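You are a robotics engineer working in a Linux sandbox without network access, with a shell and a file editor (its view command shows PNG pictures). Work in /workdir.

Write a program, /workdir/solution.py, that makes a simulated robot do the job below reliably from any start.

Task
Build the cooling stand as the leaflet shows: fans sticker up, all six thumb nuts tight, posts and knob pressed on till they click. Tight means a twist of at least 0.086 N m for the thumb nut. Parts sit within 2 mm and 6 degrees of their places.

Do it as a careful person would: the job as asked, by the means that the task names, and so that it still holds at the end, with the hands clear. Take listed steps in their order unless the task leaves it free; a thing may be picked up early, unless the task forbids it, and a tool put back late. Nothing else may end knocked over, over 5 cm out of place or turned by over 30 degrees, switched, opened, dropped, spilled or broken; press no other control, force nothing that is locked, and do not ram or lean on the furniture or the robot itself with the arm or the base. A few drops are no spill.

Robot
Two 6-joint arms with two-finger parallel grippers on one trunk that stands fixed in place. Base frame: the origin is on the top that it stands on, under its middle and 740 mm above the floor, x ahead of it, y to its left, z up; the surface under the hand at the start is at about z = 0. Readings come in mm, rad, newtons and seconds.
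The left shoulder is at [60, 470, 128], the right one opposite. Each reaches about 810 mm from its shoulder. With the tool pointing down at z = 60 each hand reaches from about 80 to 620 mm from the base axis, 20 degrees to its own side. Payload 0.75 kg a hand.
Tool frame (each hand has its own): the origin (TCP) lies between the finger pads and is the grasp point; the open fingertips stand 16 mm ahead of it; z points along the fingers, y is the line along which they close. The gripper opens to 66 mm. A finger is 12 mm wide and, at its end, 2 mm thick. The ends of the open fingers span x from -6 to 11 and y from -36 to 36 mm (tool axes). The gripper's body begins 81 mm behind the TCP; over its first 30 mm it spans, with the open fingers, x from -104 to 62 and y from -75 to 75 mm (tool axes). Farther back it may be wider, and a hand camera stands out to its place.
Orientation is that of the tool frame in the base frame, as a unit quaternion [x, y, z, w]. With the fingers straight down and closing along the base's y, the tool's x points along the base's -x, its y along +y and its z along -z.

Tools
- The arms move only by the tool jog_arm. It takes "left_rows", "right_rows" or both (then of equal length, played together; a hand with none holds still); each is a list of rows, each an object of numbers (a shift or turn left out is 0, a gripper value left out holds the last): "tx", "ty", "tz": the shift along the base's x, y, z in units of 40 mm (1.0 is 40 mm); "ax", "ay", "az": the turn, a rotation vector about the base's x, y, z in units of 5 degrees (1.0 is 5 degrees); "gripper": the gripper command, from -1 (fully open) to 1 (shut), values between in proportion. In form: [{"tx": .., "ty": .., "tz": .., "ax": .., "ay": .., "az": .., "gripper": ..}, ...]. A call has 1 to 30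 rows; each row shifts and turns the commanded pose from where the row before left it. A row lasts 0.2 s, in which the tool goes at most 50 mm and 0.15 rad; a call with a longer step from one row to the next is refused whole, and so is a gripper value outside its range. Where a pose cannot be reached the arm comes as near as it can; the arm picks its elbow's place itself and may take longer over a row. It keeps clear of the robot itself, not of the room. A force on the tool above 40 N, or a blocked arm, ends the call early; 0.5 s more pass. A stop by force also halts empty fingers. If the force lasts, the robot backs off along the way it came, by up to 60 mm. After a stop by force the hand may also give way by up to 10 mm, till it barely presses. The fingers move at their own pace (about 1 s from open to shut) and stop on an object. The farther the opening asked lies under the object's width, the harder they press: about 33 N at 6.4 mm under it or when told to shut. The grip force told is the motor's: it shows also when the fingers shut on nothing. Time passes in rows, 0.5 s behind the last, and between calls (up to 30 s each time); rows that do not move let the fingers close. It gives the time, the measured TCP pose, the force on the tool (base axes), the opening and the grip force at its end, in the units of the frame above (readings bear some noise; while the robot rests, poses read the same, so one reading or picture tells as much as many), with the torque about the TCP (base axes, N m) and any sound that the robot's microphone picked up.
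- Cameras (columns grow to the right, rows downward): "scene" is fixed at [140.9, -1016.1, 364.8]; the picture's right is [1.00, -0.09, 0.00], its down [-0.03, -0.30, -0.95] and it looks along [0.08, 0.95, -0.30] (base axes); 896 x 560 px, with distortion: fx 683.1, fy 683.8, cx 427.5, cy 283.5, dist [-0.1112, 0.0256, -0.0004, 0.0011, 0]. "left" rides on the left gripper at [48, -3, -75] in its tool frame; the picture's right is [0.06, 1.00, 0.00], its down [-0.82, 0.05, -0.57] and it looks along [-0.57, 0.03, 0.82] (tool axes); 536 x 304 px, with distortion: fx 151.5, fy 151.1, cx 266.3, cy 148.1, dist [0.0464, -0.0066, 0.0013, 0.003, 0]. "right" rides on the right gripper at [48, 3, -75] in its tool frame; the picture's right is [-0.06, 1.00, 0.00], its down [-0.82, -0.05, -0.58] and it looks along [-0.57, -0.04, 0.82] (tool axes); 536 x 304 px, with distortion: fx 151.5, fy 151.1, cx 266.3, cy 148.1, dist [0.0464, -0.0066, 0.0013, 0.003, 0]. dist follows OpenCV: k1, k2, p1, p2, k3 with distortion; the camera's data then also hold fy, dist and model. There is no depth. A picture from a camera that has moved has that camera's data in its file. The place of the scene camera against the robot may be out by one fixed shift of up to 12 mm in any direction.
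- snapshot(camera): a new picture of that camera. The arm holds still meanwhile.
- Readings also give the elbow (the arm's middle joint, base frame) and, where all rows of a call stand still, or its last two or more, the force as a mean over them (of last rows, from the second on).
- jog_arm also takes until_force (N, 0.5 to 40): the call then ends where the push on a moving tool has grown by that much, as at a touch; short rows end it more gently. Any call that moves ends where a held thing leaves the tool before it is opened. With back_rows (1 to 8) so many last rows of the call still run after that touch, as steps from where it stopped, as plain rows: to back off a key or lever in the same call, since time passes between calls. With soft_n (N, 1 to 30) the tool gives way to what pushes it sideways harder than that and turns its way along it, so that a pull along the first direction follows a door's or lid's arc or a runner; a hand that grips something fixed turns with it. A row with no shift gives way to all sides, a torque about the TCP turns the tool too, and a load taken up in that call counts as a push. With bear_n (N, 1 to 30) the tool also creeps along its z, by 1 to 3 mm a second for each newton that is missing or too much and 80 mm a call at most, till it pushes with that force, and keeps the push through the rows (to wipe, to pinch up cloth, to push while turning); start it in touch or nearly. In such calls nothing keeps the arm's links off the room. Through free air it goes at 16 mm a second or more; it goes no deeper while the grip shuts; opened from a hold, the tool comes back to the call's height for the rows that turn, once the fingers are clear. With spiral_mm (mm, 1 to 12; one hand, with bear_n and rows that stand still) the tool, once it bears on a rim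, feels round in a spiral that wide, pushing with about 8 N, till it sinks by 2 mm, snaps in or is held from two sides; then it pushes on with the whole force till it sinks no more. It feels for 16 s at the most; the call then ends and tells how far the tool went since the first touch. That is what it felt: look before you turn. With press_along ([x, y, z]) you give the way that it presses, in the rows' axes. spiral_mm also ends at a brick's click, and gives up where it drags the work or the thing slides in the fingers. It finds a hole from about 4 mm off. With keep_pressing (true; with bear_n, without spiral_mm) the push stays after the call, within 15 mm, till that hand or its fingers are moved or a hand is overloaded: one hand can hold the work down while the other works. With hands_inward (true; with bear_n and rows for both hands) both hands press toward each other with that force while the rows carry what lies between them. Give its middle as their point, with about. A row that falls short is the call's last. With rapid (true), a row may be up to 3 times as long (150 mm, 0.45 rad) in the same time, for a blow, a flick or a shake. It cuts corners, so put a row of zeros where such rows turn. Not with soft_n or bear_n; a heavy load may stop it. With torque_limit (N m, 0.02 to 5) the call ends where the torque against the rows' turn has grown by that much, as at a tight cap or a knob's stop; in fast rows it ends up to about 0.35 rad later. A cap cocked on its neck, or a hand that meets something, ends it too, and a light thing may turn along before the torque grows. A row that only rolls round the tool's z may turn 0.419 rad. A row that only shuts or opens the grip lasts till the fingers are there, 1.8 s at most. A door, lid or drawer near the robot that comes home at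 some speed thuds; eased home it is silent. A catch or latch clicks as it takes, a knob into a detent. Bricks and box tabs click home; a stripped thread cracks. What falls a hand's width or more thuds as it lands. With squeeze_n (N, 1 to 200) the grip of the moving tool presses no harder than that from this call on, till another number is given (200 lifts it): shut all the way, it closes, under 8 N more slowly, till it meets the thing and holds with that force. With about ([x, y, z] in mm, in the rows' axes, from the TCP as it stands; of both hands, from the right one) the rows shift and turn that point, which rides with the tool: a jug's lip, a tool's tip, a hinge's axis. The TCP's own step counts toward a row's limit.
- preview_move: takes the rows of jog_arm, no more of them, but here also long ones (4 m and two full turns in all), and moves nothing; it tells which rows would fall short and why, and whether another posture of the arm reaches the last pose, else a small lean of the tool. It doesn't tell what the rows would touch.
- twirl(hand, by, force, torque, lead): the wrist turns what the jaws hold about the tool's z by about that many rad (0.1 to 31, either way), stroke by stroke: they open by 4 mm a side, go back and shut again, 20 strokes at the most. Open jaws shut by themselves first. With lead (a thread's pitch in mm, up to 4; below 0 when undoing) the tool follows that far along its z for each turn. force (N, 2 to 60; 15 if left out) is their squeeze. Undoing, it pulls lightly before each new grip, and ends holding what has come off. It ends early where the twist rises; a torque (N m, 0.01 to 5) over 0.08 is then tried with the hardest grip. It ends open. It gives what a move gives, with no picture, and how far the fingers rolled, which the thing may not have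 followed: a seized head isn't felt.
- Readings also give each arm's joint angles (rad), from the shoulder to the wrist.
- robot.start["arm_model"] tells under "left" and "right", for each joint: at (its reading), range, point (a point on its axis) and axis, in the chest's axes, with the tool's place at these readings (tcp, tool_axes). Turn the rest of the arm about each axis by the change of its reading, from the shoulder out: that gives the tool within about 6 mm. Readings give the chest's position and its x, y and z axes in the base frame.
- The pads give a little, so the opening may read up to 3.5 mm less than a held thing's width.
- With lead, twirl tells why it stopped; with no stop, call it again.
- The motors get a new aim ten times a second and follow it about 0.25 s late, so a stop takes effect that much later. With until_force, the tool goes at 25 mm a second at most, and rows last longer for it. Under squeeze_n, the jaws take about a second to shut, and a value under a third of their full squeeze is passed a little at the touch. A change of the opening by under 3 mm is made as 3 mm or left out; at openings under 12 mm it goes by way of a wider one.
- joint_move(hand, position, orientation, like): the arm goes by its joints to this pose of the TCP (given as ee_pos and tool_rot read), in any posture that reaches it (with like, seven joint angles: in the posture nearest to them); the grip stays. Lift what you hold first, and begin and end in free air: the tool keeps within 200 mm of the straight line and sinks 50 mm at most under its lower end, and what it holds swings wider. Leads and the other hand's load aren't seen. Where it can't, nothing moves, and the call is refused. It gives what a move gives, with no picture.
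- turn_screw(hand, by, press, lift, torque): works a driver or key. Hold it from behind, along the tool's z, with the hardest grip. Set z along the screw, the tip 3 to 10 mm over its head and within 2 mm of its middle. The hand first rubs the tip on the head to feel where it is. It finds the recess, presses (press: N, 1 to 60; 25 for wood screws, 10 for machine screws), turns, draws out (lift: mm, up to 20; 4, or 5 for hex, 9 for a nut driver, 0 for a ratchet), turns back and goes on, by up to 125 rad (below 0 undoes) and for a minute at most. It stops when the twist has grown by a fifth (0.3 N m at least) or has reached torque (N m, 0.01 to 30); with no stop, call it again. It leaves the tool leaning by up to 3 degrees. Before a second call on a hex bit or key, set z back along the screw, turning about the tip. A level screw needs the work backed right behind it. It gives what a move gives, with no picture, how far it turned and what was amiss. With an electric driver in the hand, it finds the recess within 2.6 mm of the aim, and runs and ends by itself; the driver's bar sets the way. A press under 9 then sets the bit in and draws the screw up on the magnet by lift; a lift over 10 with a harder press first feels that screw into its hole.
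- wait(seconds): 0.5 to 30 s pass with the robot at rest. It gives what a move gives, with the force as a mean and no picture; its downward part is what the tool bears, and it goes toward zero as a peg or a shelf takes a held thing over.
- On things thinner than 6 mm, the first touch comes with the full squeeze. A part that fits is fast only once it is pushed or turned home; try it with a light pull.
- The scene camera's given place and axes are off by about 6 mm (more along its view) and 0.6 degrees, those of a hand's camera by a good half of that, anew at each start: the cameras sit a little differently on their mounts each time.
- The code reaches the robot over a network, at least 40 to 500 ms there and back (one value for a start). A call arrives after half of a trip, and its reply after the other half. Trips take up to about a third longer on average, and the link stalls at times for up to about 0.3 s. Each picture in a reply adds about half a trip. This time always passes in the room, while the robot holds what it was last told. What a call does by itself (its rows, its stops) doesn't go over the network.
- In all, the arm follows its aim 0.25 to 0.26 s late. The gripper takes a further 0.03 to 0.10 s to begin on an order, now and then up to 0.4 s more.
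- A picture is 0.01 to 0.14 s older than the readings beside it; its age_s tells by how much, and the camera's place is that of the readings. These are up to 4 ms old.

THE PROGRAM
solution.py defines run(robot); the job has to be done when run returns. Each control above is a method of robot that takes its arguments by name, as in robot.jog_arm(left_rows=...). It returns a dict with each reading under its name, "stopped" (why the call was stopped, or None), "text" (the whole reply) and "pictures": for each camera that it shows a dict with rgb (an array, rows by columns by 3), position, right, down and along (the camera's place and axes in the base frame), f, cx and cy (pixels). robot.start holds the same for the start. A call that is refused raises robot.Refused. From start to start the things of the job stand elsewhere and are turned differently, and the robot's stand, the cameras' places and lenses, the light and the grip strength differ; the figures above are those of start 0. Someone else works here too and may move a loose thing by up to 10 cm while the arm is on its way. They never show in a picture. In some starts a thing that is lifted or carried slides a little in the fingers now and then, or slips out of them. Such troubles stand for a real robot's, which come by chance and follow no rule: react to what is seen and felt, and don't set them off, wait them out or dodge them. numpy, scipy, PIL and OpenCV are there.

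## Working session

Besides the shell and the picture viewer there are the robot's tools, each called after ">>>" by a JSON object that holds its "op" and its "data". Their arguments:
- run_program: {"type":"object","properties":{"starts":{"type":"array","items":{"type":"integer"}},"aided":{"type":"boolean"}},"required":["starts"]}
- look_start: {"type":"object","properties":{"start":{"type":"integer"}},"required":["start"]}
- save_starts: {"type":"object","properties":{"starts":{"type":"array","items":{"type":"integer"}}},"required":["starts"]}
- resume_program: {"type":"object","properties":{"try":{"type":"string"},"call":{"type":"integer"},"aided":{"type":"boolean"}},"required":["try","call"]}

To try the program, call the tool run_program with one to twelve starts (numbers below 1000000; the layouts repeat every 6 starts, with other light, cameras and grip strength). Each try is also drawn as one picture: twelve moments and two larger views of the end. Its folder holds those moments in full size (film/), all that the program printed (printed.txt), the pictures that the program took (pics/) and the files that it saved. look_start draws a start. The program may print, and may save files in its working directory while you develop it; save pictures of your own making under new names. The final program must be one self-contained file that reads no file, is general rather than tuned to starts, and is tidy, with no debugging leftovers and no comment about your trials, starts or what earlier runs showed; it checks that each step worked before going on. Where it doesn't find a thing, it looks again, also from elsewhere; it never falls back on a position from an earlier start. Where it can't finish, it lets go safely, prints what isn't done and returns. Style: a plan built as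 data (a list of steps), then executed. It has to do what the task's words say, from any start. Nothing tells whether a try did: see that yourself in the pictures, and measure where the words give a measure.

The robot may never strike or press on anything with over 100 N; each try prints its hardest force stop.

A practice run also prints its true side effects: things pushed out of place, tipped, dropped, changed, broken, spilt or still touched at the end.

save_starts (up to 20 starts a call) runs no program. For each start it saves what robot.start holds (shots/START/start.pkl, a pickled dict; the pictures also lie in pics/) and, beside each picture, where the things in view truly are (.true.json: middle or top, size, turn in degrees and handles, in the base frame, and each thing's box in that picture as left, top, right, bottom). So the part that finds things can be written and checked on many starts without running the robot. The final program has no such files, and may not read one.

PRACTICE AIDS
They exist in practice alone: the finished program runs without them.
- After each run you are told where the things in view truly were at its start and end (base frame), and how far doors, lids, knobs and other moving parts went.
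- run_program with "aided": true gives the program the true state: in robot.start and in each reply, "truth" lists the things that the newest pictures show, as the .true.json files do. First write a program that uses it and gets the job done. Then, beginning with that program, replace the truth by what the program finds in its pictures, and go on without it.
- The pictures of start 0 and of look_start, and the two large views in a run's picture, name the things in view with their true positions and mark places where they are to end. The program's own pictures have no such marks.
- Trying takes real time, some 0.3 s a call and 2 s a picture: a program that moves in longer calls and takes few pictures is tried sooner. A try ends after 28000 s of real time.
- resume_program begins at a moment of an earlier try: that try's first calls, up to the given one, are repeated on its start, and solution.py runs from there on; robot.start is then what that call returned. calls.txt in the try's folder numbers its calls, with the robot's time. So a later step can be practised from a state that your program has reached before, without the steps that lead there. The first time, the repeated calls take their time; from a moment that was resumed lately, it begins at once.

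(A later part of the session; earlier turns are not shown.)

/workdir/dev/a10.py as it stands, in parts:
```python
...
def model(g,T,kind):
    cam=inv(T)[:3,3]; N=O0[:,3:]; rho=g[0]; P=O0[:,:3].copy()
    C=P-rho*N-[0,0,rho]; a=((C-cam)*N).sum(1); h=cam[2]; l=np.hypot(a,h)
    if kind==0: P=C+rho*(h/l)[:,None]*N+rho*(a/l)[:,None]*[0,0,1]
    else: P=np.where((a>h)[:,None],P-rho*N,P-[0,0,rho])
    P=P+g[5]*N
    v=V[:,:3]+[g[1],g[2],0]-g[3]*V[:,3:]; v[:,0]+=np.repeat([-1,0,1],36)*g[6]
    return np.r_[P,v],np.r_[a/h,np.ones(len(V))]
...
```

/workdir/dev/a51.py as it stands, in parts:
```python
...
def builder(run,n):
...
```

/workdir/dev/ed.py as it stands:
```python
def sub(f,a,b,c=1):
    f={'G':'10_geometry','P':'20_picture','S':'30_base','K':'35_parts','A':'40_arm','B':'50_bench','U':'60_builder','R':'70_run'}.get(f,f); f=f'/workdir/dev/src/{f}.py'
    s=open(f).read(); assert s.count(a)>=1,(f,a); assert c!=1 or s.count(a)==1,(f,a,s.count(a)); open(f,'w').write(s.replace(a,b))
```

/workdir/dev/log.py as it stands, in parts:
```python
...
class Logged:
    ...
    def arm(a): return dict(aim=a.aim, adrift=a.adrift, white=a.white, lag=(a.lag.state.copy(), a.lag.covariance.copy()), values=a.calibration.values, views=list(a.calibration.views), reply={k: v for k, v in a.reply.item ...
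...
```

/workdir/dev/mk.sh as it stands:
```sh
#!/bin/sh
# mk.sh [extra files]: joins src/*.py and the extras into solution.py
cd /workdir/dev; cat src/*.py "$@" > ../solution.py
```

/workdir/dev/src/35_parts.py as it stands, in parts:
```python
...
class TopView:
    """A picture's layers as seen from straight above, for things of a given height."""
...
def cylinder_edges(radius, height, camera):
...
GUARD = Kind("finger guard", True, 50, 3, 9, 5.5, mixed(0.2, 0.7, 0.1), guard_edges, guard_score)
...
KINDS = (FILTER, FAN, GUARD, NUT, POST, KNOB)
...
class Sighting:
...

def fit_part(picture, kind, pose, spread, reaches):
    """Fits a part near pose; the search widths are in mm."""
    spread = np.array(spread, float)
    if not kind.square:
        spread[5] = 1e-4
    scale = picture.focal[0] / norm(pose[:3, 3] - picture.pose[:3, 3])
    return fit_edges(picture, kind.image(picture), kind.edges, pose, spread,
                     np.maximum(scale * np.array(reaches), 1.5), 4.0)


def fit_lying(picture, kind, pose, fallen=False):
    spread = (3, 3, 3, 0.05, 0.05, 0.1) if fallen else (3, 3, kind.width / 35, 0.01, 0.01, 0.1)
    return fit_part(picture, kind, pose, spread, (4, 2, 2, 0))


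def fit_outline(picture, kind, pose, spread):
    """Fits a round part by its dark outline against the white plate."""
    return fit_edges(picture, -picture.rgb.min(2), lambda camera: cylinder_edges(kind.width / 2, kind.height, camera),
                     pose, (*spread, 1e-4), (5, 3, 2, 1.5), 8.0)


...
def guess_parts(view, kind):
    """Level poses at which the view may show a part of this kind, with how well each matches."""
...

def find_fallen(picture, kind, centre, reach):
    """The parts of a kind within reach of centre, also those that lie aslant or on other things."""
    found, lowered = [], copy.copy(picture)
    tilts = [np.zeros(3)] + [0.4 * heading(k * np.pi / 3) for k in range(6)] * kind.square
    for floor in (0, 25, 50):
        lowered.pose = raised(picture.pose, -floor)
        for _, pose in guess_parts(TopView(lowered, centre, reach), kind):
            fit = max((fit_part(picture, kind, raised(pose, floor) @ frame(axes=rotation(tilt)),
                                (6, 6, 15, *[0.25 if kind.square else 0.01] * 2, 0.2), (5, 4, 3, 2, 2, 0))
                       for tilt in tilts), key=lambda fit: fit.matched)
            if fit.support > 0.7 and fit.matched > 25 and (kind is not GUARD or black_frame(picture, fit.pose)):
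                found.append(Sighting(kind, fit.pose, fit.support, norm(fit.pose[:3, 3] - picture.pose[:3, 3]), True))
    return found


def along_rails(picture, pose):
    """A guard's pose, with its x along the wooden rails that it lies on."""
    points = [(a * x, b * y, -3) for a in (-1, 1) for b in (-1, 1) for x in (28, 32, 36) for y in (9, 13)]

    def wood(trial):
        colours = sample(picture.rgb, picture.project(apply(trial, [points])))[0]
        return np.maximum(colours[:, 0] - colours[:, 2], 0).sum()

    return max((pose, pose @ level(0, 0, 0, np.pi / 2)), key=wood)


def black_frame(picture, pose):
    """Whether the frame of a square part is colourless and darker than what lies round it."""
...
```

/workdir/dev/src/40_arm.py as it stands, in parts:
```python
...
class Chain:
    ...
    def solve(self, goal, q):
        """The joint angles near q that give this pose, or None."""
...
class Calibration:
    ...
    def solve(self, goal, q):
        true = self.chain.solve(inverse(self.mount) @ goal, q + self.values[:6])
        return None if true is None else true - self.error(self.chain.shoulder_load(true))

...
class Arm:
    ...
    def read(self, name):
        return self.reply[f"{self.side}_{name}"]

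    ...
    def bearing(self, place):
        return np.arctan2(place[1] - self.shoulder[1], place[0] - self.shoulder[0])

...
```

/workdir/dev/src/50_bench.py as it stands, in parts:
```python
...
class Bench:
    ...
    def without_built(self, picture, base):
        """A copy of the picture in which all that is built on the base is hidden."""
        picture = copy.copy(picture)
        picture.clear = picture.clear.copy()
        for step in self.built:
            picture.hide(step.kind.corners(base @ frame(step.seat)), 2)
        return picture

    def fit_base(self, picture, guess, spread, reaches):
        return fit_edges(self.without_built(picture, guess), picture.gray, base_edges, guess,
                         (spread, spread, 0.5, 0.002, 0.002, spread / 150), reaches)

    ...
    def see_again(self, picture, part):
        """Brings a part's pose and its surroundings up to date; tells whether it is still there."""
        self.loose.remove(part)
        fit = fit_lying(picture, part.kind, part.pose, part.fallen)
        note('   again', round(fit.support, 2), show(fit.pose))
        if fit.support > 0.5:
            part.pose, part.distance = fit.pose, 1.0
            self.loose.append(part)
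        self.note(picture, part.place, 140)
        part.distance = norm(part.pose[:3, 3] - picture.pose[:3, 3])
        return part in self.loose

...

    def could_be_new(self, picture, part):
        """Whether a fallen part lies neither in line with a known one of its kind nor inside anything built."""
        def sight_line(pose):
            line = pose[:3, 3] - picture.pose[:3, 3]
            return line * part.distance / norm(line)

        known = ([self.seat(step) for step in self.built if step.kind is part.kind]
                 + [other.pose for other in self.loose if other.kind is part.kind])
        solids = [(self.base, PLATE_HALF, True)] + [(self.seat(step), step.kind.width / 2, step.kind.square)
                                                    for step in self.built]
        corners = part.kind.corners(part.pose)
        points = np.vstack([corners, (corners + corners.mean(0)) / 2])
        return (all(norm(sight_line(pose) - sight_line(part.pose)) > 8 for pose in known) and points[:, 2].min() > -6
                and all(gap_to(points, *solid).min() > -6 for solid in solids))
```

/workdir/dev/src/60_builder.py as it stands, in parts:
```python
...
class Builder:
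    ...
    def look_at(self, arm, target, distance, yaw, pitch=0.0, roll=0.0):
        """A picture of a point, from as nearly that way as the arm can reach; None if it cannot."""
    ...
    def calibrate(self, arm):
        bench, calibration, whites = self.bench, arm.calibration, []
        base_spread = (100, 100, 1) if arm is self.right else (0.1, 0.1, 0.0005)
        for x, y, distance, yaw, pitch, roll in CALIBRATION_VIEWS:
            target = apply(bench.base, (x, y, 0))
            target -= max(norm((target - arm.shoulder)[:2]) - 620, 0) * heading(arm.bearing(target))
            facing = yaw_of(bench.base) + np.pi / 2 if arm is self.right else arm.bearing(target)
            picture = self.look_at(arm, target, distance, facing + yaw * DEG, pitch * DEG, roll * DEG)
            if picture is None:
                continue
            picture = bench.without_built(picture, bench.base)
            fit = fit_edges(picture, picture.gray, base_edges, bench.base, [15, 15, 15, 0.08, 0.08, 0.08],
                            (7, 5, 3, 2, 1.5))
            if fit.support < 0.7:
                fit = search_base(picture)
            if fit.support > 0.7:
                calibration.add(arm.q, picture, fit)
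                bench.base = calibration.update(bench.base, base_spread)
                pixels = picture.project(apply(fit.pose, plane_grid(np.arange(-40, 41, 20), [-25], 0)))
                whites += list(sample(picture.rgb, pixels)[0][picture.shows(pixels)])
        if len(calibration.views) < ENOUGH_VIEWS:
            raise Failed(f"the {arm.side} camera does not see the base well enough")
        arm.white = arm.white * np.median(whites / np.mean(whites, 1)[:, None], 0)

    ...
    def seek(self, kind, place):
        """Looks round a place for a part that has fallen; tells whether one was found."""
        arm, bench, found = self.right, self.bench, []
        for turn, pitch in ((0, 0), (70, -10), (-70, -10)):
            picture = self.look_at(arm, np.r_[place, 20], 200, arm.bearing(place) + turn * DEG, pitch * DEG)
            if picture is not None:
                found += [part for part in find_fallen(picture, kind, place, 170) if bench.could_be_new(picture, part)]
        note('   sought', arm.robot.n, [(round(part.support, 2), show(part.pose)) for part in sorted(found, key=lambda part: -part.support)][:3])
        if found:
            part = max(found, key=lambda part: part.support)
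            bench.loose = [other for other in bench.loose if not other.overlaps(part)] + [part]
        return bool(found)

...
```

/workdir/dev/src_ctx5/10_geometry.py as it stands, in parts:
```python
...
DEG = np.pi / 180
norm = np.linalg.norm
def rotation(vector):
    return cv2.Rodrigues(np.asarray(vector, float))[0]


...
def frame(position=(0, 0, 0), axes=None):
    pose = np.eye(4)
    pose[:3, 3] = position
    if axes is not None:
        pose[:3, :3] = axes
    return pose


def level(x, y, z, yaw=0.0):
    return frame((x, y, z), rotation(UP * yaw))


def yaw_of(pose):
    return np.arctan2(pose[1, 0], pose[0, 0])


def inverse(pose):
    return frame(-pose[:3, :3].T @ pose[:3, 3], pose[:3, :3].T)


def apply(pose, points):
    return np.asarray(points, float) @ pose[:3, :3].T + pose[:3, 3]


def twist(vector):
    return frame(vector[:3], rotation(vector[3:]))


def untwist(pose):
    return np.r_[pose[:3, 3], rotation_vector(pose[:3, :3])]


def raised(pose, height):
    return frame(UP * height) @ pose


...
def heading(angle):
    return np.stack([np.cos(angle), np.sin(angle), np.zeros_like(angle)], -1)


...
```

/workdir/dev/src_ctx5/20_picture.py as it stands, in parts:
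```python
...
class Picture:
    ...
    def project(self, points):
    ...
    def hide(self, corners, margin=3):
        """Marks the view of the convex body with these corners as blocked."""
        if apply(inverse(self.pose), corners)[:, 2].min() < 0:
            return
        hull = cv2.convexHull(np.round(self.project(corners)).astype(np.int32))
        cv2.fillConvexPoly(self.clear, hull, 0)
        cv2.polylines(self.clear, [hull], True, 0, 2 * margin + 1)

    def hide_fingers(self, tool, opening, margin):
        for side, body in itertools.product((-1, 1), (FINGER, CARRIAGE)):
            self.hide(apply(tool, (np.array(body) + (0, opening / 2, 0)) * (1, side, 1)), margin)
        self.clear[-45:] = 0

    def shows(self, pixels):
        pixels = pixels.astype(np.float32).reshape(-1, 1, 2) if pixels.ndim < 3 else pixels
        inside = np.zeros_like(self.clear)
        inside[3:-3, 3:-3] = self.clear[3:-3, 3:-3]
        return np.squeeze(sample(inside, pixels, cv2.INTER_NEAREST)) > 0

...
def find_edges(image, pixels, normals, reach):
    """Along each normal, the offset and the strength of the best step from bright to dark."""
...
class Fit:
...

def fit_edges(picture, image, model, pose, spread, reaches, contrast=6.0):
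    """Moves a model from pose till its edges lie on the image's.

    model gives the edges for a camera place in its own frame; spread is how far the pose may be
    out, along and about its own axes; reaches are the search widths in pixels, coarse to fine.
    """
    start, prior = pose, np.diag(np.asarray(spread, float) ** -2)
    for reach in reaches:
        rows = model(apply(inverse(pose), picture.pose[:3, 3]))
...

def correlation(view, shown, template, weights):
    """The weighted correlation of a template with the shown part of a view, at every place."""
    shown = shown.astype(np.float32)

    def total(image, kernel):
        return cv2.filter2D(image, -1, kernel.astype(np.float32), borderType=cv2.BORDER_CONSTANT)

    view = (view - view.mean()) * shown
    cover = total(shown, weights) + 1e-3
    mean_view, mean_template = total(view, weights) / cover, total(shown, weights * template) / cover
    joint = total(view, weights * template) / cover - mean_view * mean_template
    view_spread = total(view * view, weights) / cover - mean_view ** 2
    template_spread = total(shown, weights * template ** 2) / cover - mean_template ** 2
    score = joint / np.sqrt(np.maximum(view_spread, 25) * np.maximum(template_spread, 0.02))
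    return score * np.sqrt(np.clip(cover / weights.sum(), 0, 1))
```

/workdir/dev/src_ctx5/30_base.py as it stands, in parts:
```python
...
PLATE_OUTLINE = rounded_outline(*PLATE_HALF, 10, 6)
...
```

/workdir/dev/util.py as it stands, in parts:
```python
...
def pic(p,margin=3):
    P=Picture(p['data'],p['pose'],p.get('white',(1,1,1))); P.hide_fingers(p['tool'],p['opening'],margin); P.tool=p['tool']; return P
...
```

View /workdir/v/a.png

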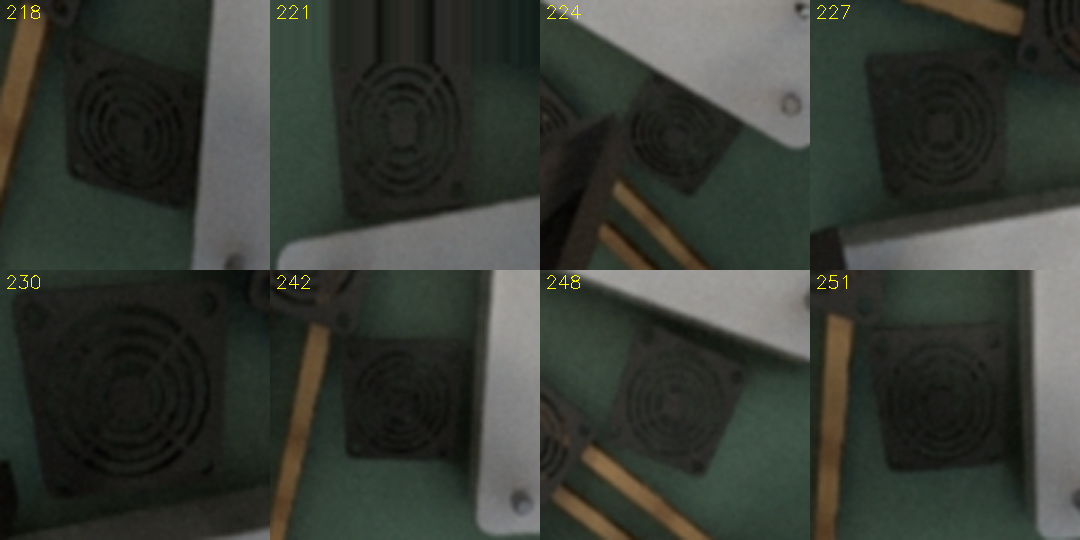

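```bash
cd /workdir/dev; python3 - <<'EOF'
from ed import sub
s=open('src/20_picture.py').read()
a=s.index('def fit_edges('); b=s.index('def correlation(')
s=s[:a]+'''class EdgeMatch:
    """The edges that an image has near those of a model at a pose."""

    def __init__(self, picture, image, model, pose, reach):
        rows = model(apply(inverse(pose), picture.pose[:3, 3]))
        self.picture, self.points = picture, rows[:, :3]
        pixels = picture.project(apply(pose, self.points))
        along, darker = (picture.project(apply(pose, self.points + 0.1 * rows[:, k:k + 3])) - pixels
                         for k in (3, 6))
        self.normals = along[:, ::-1] * (1, -1) / (norm(along, axis=1)[:, None] + 1e-9)
        self.normals *= np.sign((self.normals * darker).sum(1))[:, None]
        offset, self.strength = find_edges(image, pixels, self.normals, reach)
        self.seen = picture.shows(pixels) * rows[:, 9]
        self.targets = pixels + offset[:, None] * self.normals

    def misses(self, pose):
        return ((self.targets - self.picture.project(apply(pose, self.points))) * self.normals).sum(1)


def fit_edges(views, model, pose, spread, reaches, contrast=6.0):
    """Moves a model from pose till its edges lie on those of the views, each a picture and an image of it.

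    model gives the edges for a camera place in its own frame; spread is how far the pose may be
    out, along and about its own axes; reaches are the search widths in pixels, coarse to fine.
    """
    def misses(trial):
        return np.concatenate([match.misses(trial) for match in matches])

    start, prior = pose, np.diag(np.asarray(spread, float) ** -2)
    for reach in reaches:
        matches = [EdgeMatch(picture, image, model, pose, reach) for picture, image in views]
        found = np.concatenate([match.seen * (match.strength > contrast) for match in matches])
        width = max(0.35, reach / 3)
        for _ in range(4):
            miss = misses(pose)
            slopes = np.stack([(miss - misses(pose @ twist(e))) / 1e-4 for e in np.eye(6) * 1e-4], 1)
            weights = found / (1 + (miss / width) ** 2) ** 2 / width ** 2
            information = slopes.T @ (slopes * weights[:, None])
            pull = slopes.T @ (weights * miss) - prior @ untwist(inverse(start) @ pose)
            pose = pose @ twist(np.linalg.solve(information + prior, pull))
    return Fit(pose, information, sum(match.seen.sum() for match in matches),
               (found * (np.abs(misses(pose)) < 0.7)).sum())


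'''+s[b:]
open('src/20_picture.py','w').write(s)
sub('S',"fit_edges(picture, picture.gray, base_edges","fit_edges([(picture, picture.gray)], base_edges")
sub('B',"fit_edges(self.without_built(picture, guess), picture.gray, base_edges","fit_edges([(self.without_built(picture, guess), picture.gray)], base_edges")
sub('U',"fit_edges(picture, picture.gray, base_edges","fit_edges([(picture, picture.gray)], base_edges")
sub('K','''def fit_part(picture, kind, pose, spread, reaches):
    """Fits a part near pose; the search widths are in mm."""''','''def fit_part(pictures, kind, pose, spread, reaches):
    """Fits a part near pose; the search widths are in mm."""''')
sub('K','''    scale = picture.focal[0] / norm(pose[:3, 3] - picture.pose[:3, 3])
    return fit_edges(picture, kind.image(picture), kind.edges, pose, spread,
''','''    scale = np.mean([picture.focal[0] / norm((pose - picture.pose)[:3, 3]) for picture in pictures])
    return fit_edges([(picture, kind.image(picture)) for picture in pictures], kind.edges, pose, spread,
''')
sub('K','''def fit_lying(picture, kind, pose, fallen=False):
    spread = (3, 3, 3, 0.05, 0.05, 0.1) if fallen else (3, 3, kind.width / 35, 0.01, 0.01, 0.1)
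    return fit_part(picture, kind, pose, spread, (4, 2, 2, 0))
''','''def fit_lying(picture, kind, pose):
    return fit_part([picture], kind, pose, (3, 3, kind.width / 35, 0.01, 0.01, 0.1), (4, 2, 2, 0))
''')
sub('K','''    return fit_edges(picture, -picture.rgb.min(2), lambda camera: cylinder_edges(kind.width / 2, kind.height, camera),
                     pose, (*spread, 1e-4), (5, 3, 2, 1.5), 8.0)''','''    return fit_edges([(picture, -picture.rgb.min(2))], lambda camera: cylinder_edges(kind.width / 2, kind.height, camera),
                     pose, (*spread, 1e-4), (5, 3, 2, 1.5), 8.0)''')
sub('B',"fit_lying(picture, part.kind, part.pose, part.fallen)","fit_lying(picture, part.kind, part.pose)")
sub('U',"fit_part(picture,","fit_part([picture],",2)
s=open('src/35_parts.py').read()
a=s.index('def find_fallen('); b=s.index('def along_rails(')
s=s[:a]+'''def find_fallen(pictures, kind, centre, reach):
    """The parts of a kind within reach of centre, also those that lie aslant or on other things."""
    def best_fit(views, poses):
        spread = (6, 6, 15, *[0.25 if kind.square else 0.01] * 2, 0.2)
        return max((fit_part(views, kind, pose, spread, (5, 4, 3, 2, 2, 0)) for pose in poses),
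                   key=lambda fit: fit.matched)

    tilts = [np.eye(4)] + [frame(axes=rotation(0.4 * heading(k * np.pi / 3))) for k in range(6)] * kind.square
    found = []
    for picture, floor in itertools.product(pictures, (0, 25, 50)):
        lowered = copy.copy(picture)
        lowered.pose = raised(picture.pose, -floor)
        for _, pose in guess_parts(TopView(lowered, centre, reach), kind):
            pose = raised(pose, floor)
            if any(norm((pose - part.pose)[:3, 3]) < 10 and part.support > 0.8 for part in found):
                continue
            fit = best_fit([picture], [pose @ tilt for tilt in tilts])
            if fit.support > 0.5 and fit.matched > 20:
                fit = best_fit(pictures, [fit.pose, level(*fit.pose[:3, 3], yaw_of(fit.pose)), pose])
                if fit.support > 0.3 and (kind is not GUARD or black_frame(picture, fit.pose)):
                    found.append(Sighting(kind, fit.pose, fit.support, norm((fit.pose - picture.pose)[:3, 3]), True))
                    found[-1].matched = fit.matched
    return found


'''+s[b:]
open('src/35_parts.py','w').write(s)
sub('B','''    def could_be_new(self, picture, part):
        """Whether a fallen part lies neither in line with a known one of its kind nor inside anything built."""
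        def sight_line(pose):
            line = pose[:3, 3] - picture.pose[:3, 3]
            return line * part.distance / norm(line)

''','''    def could_be_new(self, part):
        """Whether a fallen part is none of the known ones, nor lies inside anything built."""
''')
sub('B',"norm(sight_line(pose) - sight_line(part.pose)) > 8","norm((pose - part.pose)[:3, 3]) > 7")
sub('U','''        arm, bench, found = self.right, self.bench, []
        for turn, pitch in ((0, 0), (70, -10), (-70, -10)):
            picture = self.look_at(arm, np.r_[place, 20], 200, arm.bearing(place) + turn * DEG, pitch * DEG)
            if picture is not None:
                found += [part for part in find_fallen(picture, kind, place, 170) if bench.could_be_new(picture, part)]
''','''        arm, bench = self.right, self.bench
        views = [self.look_at(arm, np.r_[place, 20], 200, arm.bearing(place) + turn * DEG, pitch * DEG)
                 for turn, pitch in ((0, 0), (70, -10), (-70, -10))]
        found = list(filter(bench.could_be_new, find_fallen(list(filter(None, views)), kind, place, 170)))
''')
EOF
cat > a58.py <<'EOF'
from a51 import *
import time
K={k.name:k for k in KINDS}
def groups(D):
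    G=[]
    for p in D['pics']:
        if p['by'] in('seek','<listcomp>'):
            if G and len(G[-1])<3 and p['n']-G[-1][-1]['n']<8: G[-1].append(p)
            else: G.append([p])
    return G
for run in sys.argv[1:]:
    B,D=builder(run,10**6)
    for g in groups(D):
        p=g[0]; kind=K[p['tag'][:-2]]; B.bench.base=p['base']; B.bench.built=[t for t in plan if t.name in p['built']]; B.bench.loose=[]
        place=(p['tool']@np.r_[48-.26*200,0,-75+.966*200,1])[:2]; t=time.time()
        F=[f for f in find_fallen([pic(p) for p in g],kind,place,170) if B.bench.could_be_new(f)]
        T=[x for p in g for x in p['truth'] if kind.name.split()[-1] in x['name']]
        out=[]; seen=[]
        for f in sorted(F,key=lambda f:-f.support):
            c=apply(f.pose,(0,0,-kind.height/2))
            if any(norm(c-o)<5 for o in seen): continue
            seen.append(c); x=min(T,key=lambda x:norm(np.array(x['centre'])-c)) if T else dict(centre=(0,0,0),tilt=0)
            out.append(f"{f.support:.2f}/{f.matched:.0f} d{norm((c-x['centre'])[:2]):.0f} dz{c[2]-x['centre'][2]:.0f} t{np.degrees(np.arccos(min(1,f.pose[2,2]))):.0f}/{x['tilt']}")
        print(run[-2:],p['n'],kind.name[-5:],len(g),f'{time.time()-t:.0f}s',' | '.join(out[:4]),flush=True)
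EOF
python3 a58.py 023_start35 022_start42 022_start43 > /tmp/o1 & python3 a58.py 022_start46 022_start47 022_start45 > /tmp/o2; wait; cat /tmp/o1 /tmp/o2
```

```text
35 218 guard 3 17s 0.70/96 d8 dz0 t5/0 | 0.66/121 d5 dz20 t15/0 | 0.65/123 d4 dz1 t4/0 | 0.58/73 d222 dz54 t6/0
35 242 guard 3 17s 0.97/178 d6 dz-3 t1/0 | 0.55/126 d3 dz-1 t8/0 | 0.48/109 d6 dz27 t18/0 | 0.45/92 d3 dz-1 t5/0
35 267 guard 3 19s 0.98/179 d6 dz-3 t0/0 | 0.53/120 d4 dz-1 t3/0 | 0.52/118 d4 dz8 t21/0 | 0.49/112 d7 dz26 t13/0
42 108 ilter 3 4s 0.90/237 d11 dz-2 t1/0
42 201 ilter 3 6s 0.95/250 d10 dz-1 t1/0
42 258 ilter 3 3s 1.00/264 d13 dz-3 t0/0
42 357 fan 3 6s 0.97/255 d11 dz-1 t1/0 | 0.38/67 d29 dz22 t10/0 | 0.37/65 d30 dz28 t9/0
42 404 fan 3 8s 0.97/255 d10 dz-1 t1/0
42 459 fan 3 8s 0.97/256 d10 dz-1 t1/0
42 493 guard 3 19s 0.98/149 d12 dz-3 t0/0 | 0.91/169 d11 dz-2 t1/0 | 0.80/183 d9 dz-2 t2/0 | 0.57/56 d131 dz54 t46/0
42 576 guard 3 18s 0.99/225 d10 dz-1 t1/0
42 705 guard 3 19s 
42 754 guard 3 21s 0.64/128 d5 dz-1 t6/0 | 0.50/64 d116 dz-32 t19/69 | 0.39/90 d17 dz-8 t33/69 | 0.34/77 d24 dz-3 t9/69
42 805 guard 3 21s 0.54/31 d115 dz-15 t7/69 | 0.40/59 d29 dz5 t9/69 | 0.30/55 d71 dz0 t28/0
43 145 ilter 3 4s 0.91/240 d5 dz-2 t1/0
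43 207 ilter 3 7s 0.91/239 d6 dz-1 t1/0
43 275 ilter 3 8s 0.90/238 d7 dz-2 t0/0
43 322 fan 3 6s 1.00/125 d4 dz-2 t1/0 | 0.95/250 d5 dz-2 t0/0 | 0.37/65 d32 dz23 t9/0
43 366 fan 3 10s 0.97/256 d7 dz-1 t0/0
43 400 fan 3 11s 0.99/261 d7 dz-1 t1/0
43 478 guard 3 17s 0.98/224 d6 dz-2 t1/0 | 0.60/28 d138 dz4 t14/0 | 0.40/55 d111 dz-33 t19/0
43 521 guard 3 17s 0.97/221 d6 dz-1 t1/0 | 0.63/34 d172 dz-18 t21/0 | 0.50/38 d162 dz8 t8/0
46 99 ilter 2 4s 1.00/176 d23 dz-3 t0/0 | 1.00/176 d22 dz-3 t1/0 | 0.42/61 d49 dz33 t11/0 | 0.34/59 d25 dz24 t13/0
46 188 ilter 1 1s 1.00/88 d21 dz-5 t0/0
46 278 ilter 3 9s 1.00/264 d15 dz-1 t41/40 | 0.43/113 d17 dz-7 t20/40 | 0.41/81 d24 dz20 t5/0 | 0.35/66 d30 dz22 t7/0
46 347 ilter 3 9s 0.93/204 d15 dz0 t1/0
47 179 ilter 3 8s 1.00/244 d6 dz-1 t1/0 | 0.99/262 d5 dz-1 t2/0 | 0.38/66 d15 dz18 t6/0
47 257 ilter 3 4s 1.00/167 d7 dz-1 t1/0 | 0.98/255 d6 dz-1 t1/0 | 0.34/56 d21 dz28 t10/0 | 0.33/58 d37 dz45 t13/0
47 382 ilter 3 6s 1.00/263 d5 dz-1 t2/0
47 466 fan 3 6s 0.97/171 d5 dz-2 t1/0 | 0.94/247 d4 dz-1 t2/0 | 0.55/97 d7 dz4 t5/0 | 0.36/62 d21 dz20 t9/0
47 500 fan 3 5s 0.99/176 d4 dz-1 t2/0 | 0.32/65 d25 dz26 t8/0
47 597 fan 3 10s 0.99/237 d4 dz-3 t1/0 | 0.33/76 d11 dz15 t9/0
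47 680 guard 3 11s 0.99/226 d3 dz-1 t2/0 | 0.42/73 d99 dz-36 t34/0 | 0.33/56 d92 dz-24 t27/0
47 730 guard 3 13s 0.99/225 d3 dz-1 t2/0 | 0.62/118 d10 dz-2 t1/0 | 0.37/56 d106 dz-27 t7/0
47 780 guard 3 16s 1.00/227 d3 dz-1 t2/0
45 118 ilter 3 4s 0.94/248 d9 dz-1 t1/0
45 199 ilter 3 2s 1.00/263 d10 dz-3 t0/0
45 232 ilter 3 7s 0.99/193 d10 dz-1 t11/11 | 0.73/138 d8 dz6 t10/11 | 0.30/72 d17 dz24 t10/0
45 258 ilter 3 8s 0.99/261 d10 dz-1 t11/11
```

```bash
cd /workdir/dev; python3 - <<'EOF'
from ed import sub
s=open('src/35_parts.py').read()
a=s.index('def find_fallen('); b=s.index('def along_rails(')
s=s[:a]+'''def find_fallen(pictures, kind, centre, floor):
    """The parts of a kind near centre that lie, maybe aslant, on something about as high as floor."""
    def best_fit(views, poses):
        spread = (6, 6, 15, *[0.25 if kind.square else 0.01] * 2, 0.2)
        return max((fit_part(views, kind, pose, spread, (5, 4, 3, 2, 2, 0)) for pose in poses),
                   key=lambda fit: fit.matched)

    tilts = [np.eye(4)] + [frame(axes=rotation(0.4 * heading(k * np.pi / 3))) for k in range(6)] * kind.square
    found = []
    for picture in pictures:
        lowered = copy.copy(picture)
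        lowered.pose = raised(picture.pose, -floor)
        for _, pose in guess_parts(TopView(lowered, centre, 170), kind):
            pose = raised(pose, floor)
            if any(norm((pose - part.pose)[:3, 3]) < 10 and part.support > 0.8 for part in found):
                continue
            fit = best_fit([picture], [pose @ tilt for tilt in tilts])
            if fit.support > 0.5 and fit.matched > 20:
                fit = best_fit(pictures, [fit.pose, level(*fit.pose[:3, 3], yaw_of(fit.pose)), pose])
                if fit.support > 0.6 and fit.matched > 60 and (kind is not GUARD or black_frame(picture, fit.pose)):
                    found.append(Sighting(kind, fit.pose, fit.support, 100.0, fallen=True))
    return found


'''+s[b:]
open('src/35_parts.py','w').write(s)
sub('P','''    def hide_fingers(''','''    def without(self, bodies, margin=2):
        """A copy of the picture in which these bodies are hidden."""
        picture = copy.copy(self)
        picture.clear = self.clear.copy()
        for corners in bodies:
            picture.hide(corners, margin)
        return picture

    def hide_fingers(''')
sub('B','''        """A copy of the picture in which all that is built on the base is hidden."""
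        picture = copy.copy(picture)
        picture.clear = picture.clear.copy()
        for step in self.built:
            picture.hide(step.kind.corners(base @ frame(step.seat)), 2)
        return picture
''','''        return picture.without([step.kind.corners(base @ frame(step.seat)) for step in self.built])
''')
sub('B','''    def could_be_new(''','''    def fallen_parts(self, pictures, kind, centre):
        """The parts of a kind, not known so far, that lie on the table, the base or what is built."""
        table = [picture.without([apply(self.base, PLATE_OUTLINE[0])]) for picture in pictures]
        return [part for floor, views in ((0, table), (25, pictures), (50, pictures))
                for part in find_fallen(views, kind, centre, floor) if self.could_be_new(part)]

    def could_be_new(''')
sub('U',"found = list(filter(bench.could_be_new, find_fallen(list(filter(None, views)), kind, place, 170)))","found = bench.fallen_parts(list(filter(None, views)), kind, place)")
EOF
sed -i 's/F=\[f for f in find_fallen.*/F=B.bench.fallen_parts([pic(p) for p in g],kind,place)/; s/{f.support:.2f}\/{f.matched:.0f}/{f.support:.2f}/' a58.py
python3 a58.py 023_start35 022_start42 > /tmp/o1 & python3 a58.py 022_start46 022_start47  > /tmp/o2; wait; cat /tmp/o1 /tmp/o2
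```

```text
35 218 guard 3 15s 0.81 d5 dz-0 t3/0 | 0.70 d8 dz0 t5/0 | 0.66 d5 dz20 t15/0
35 242 guard 3 20s 0.97 d6 dz-3 t1/0
35 267 guard 3 24s 0.98 d6 dz-3 t0/0 | 0.61 d4 dz-1 t1/0
42 108 ilter 3 4s 0.89 d11 dz-2 t1/0
42 201 ilter 3 5s 0.94 d10 dz-1 t1/0
42 258 ilter 3 4s 1.00 d13 dz-3 t0/0
42 357 fan 3 5s 0.97 d11 dz-1 t1/0
42 404 fan 3 6s 0.97 d10 dz-1 t1/0
42 459 fan 3 7s 0.97 d10 dz-1 t1/0
42 493 guard 3 22s 0.98 d12 dz-3 t0/0 | 0.91 d11 dz-2 t1/0 | 0.80 d9 dz-2 t2/0
42 576 guard 3 13s 0.99 d10 dz-1 t1/0
42 705 guard 3 14s 
42 754 guard 3 16s 0.64 d5 dz-1 t6/0
42 805 guard 3 14s 
46 99 ilter 2 4s 1.00 d23 dz-3 t0/0 | 1.00 d22 dz-3 t1/0
46 188 ilter 1 1s 1.00 d21 dz-5 t0/0
46 278 ilter 3 7s 
46 347 ilter 3 6s 0.93 d15 dz0 t1/0
47 179 ilter 3 10s 1.00 d6 dz-1 t1/0 | 0.99 d5 dz-1 t2/0
47 257 ilter 3 5s 1.00 d7 dz-1 t1/0 | 0.98 d6 dz-1 t1/0
47 382 ilter 3 6s 1.00 d5 dz-1 t2/0
47 466 fan 3 5s 0.97 d5 dz-2 t1/0 | 0.94 d4 dz-1 t2/0
47 500 fan 3 4s 1.00 d4 dz-1 t1/0
47 597 fan 3 10s 0.99 d4 dz-3 t1/0
47 680 guard 3 10s 0.99 d3 dz-1 t2/0
47 730 guard 3 11s 0.99 d3 dz-1 t2/0 | 0.62 d10 dz-2 t1/0
47 780 guard 3 14s 1.00 d3 dz-1 t2/0
```

```bash
cd /workdir/dev; python3 - <<'EOF'
from ed import sub
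s=open('src/35_parts.py').read()
a=s.index('def find_fallen('); b=s.index('def along_rails(')
s=s[:a]+'''def find_fallen(pictures, kind, centre, base):
    """The parts of a kind near centre, also those that lie aslant or on other things."""
    def fit_freely(views, pose):
        return fit_part(views, kind, pose, (6, 6, 15, *[0.25 if kind.square else 0.01] * 2, 0.2), (5, 4, 3, 2, 2, 0))

    tilts = [np.eye(4)] + [frame(axes=rotation(0.4 * heading(k * np.pi / 3))) for k in range(6)] * kind.square
    past_base = [picture.without([apply(base, PLATE_OUTLINE[0])]) for picture in pictures]
    found = []
    for picture, floor in itertools.product(pictures, (0, 25, 50)):
        lowered = copy.copy(picture)
        lowered.pose = raised(picture.pose, -floor)
        for _, guess in guess_parts(TopView(lowered, centre, 170), kind):
            guess = raised(guess, floor)
            if any(norm((guess - part.pose)[:3, 3]) < 10 and part.support > 0.8 for part in found):
                continue
            fit = max((fit_freely([picture], guess @ tilt) for tilt in tilts), key=lambda fit: fit.matched)
            if fit.support < 0.5 or fit.matched < 20:
                continue
            for pose in (fit.pose, level(*fit.pose[:3, 3], yaw_of(fit.pose)), guess):
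                fit = fit_freely(past_base if pose[2, 3] < 20 else pictures, pose)
                if fit.support > 0.6 and fit.matched > 60 and (kind is not GUARD or black_frame(picture, fit.pose)):
                    found.append(Sighting(kind, fit.pose, fit.support, 100.0, fallen=True))
    return found


'''+s[b:]
open('src/35_parts.py','w').write(s)
sub('B','''    def fallen_parts(self, pictures, kind, centre):
        """The parts of a kind, not known so far, that lie on the table, the base or what is built."""
        table = [picture.without([apply(self.base, PLATE_OUTLINE[0])]) for picture in pictures]
        return [part for floor, views in ((0, table), (25, pictures), (50, pictures))
                for part in find_fallen(views, kind, centre, floor) if self.could_be_new(part)]

''','')
sub('U',"found = bench.fallen_parts(list(filter(None, views)), kind, place)","found = list(filter(bench.could_be_new, find_fallen(list(filter(None, views)), kind, place, bench.base)))")
EOF
sed -i 's/F=B.bench.fallen_parts.*/F=list(filter(B.bench.could_be_new,find_fallen([pic(p) for p in g],kind,place,B.bench.base)))/' a58.py
python3 a58.py 023_start35 022_start45 > /tmp/o1 & python3 a58.py 022_start46 022_start43  > /tmp/o2; wait; cat /tmp/o1 /tmp/o2
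```

```text
35 218 guard 3 16s 0.82 d4 dz0 t3/0 | 0.70 d8 dz0 t5/0 | 0.66 d5 dz20 t15/0
35 242 guard 3 18s 0.97 d6 dz-3 t1/0
35 267 guard 3 19s 0.98 d6 dz-3 t0/0 | 0.61 d4 dz-1 t1/0
45 118 ilter 3 4s 0.94 d9 dz-1 t1/0
45 199 ilter 3 3s 1.00 d10 dz-3 t0/0
45 232 ilter 3 7s 0.99 d10 dz-1 t11/11 | 0.73 d8 dz6 t10/11
45 258 ilter 3 8s 0.99 d10 dz-1 t11/11
46 99 ilter 2 3s 1.00 d23 dz-3 t0/0 | 1.00 d22 dz-3 t1/0
46 188 ilter 1 1s 1.00 d21 dz-5 t0/0
46 278 ilter 3 9s 1.00 d15 dz-1 t41/40
46 347 ilter 3 9s 0.93 d15 dz0 t1/0
43 145 ilter 3 4s 0.91 d5 dz-2 t1/0
43 207 ilter 3 7s 0.91 d6 dz-1 t1/0
43 275 ilter 3 7s 0.90 d7 dz-2 t0/0
43 322 fan 3 6s 1.00 d4 dz-2 t1/0 | 0.95 d5 dz-2 t0/0
43 366 fan 3 9s 0.97 d7 dz-1 t0/0
43 400 fan 3 10s 0.99 d7 dz-1 t1/0
43 478 guard 3 16s 0.98 d6 dz-2 t1/0
43 521 guard 3 16s 0.97 d6 dz-1 t1/0
```

```bash
cd /workdir/dev; echo "GIVE_UP=5" > c_whole.py; ./mk.sh log.py e13.py c_whole.py; python3 -c "
import ast,builtins
src=open('../solution.py').read(); t=ast.parse(src); ns={}
import os; os.chdir('/tmp'); exec(compile(src,'s','exec'),ns)
stored={n.id for n in ast.walk(t) if isinstance(n,ast.Name) and isinstance(n.ctx,ast.Store)}|{a.arg for a in ast.walk(t) if isinstance(a,ast.arg)}|{f.name for f in ast.walk(t) if isinstance(f,(ast.FunctionDef,ast.ExceptHandler))}
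print({n.id for n in ast.walk(t) if isinstance(n,ast.Name)}-stored-set(ns)-set(dir(builtins)))"
```

```text
{'R'}
```

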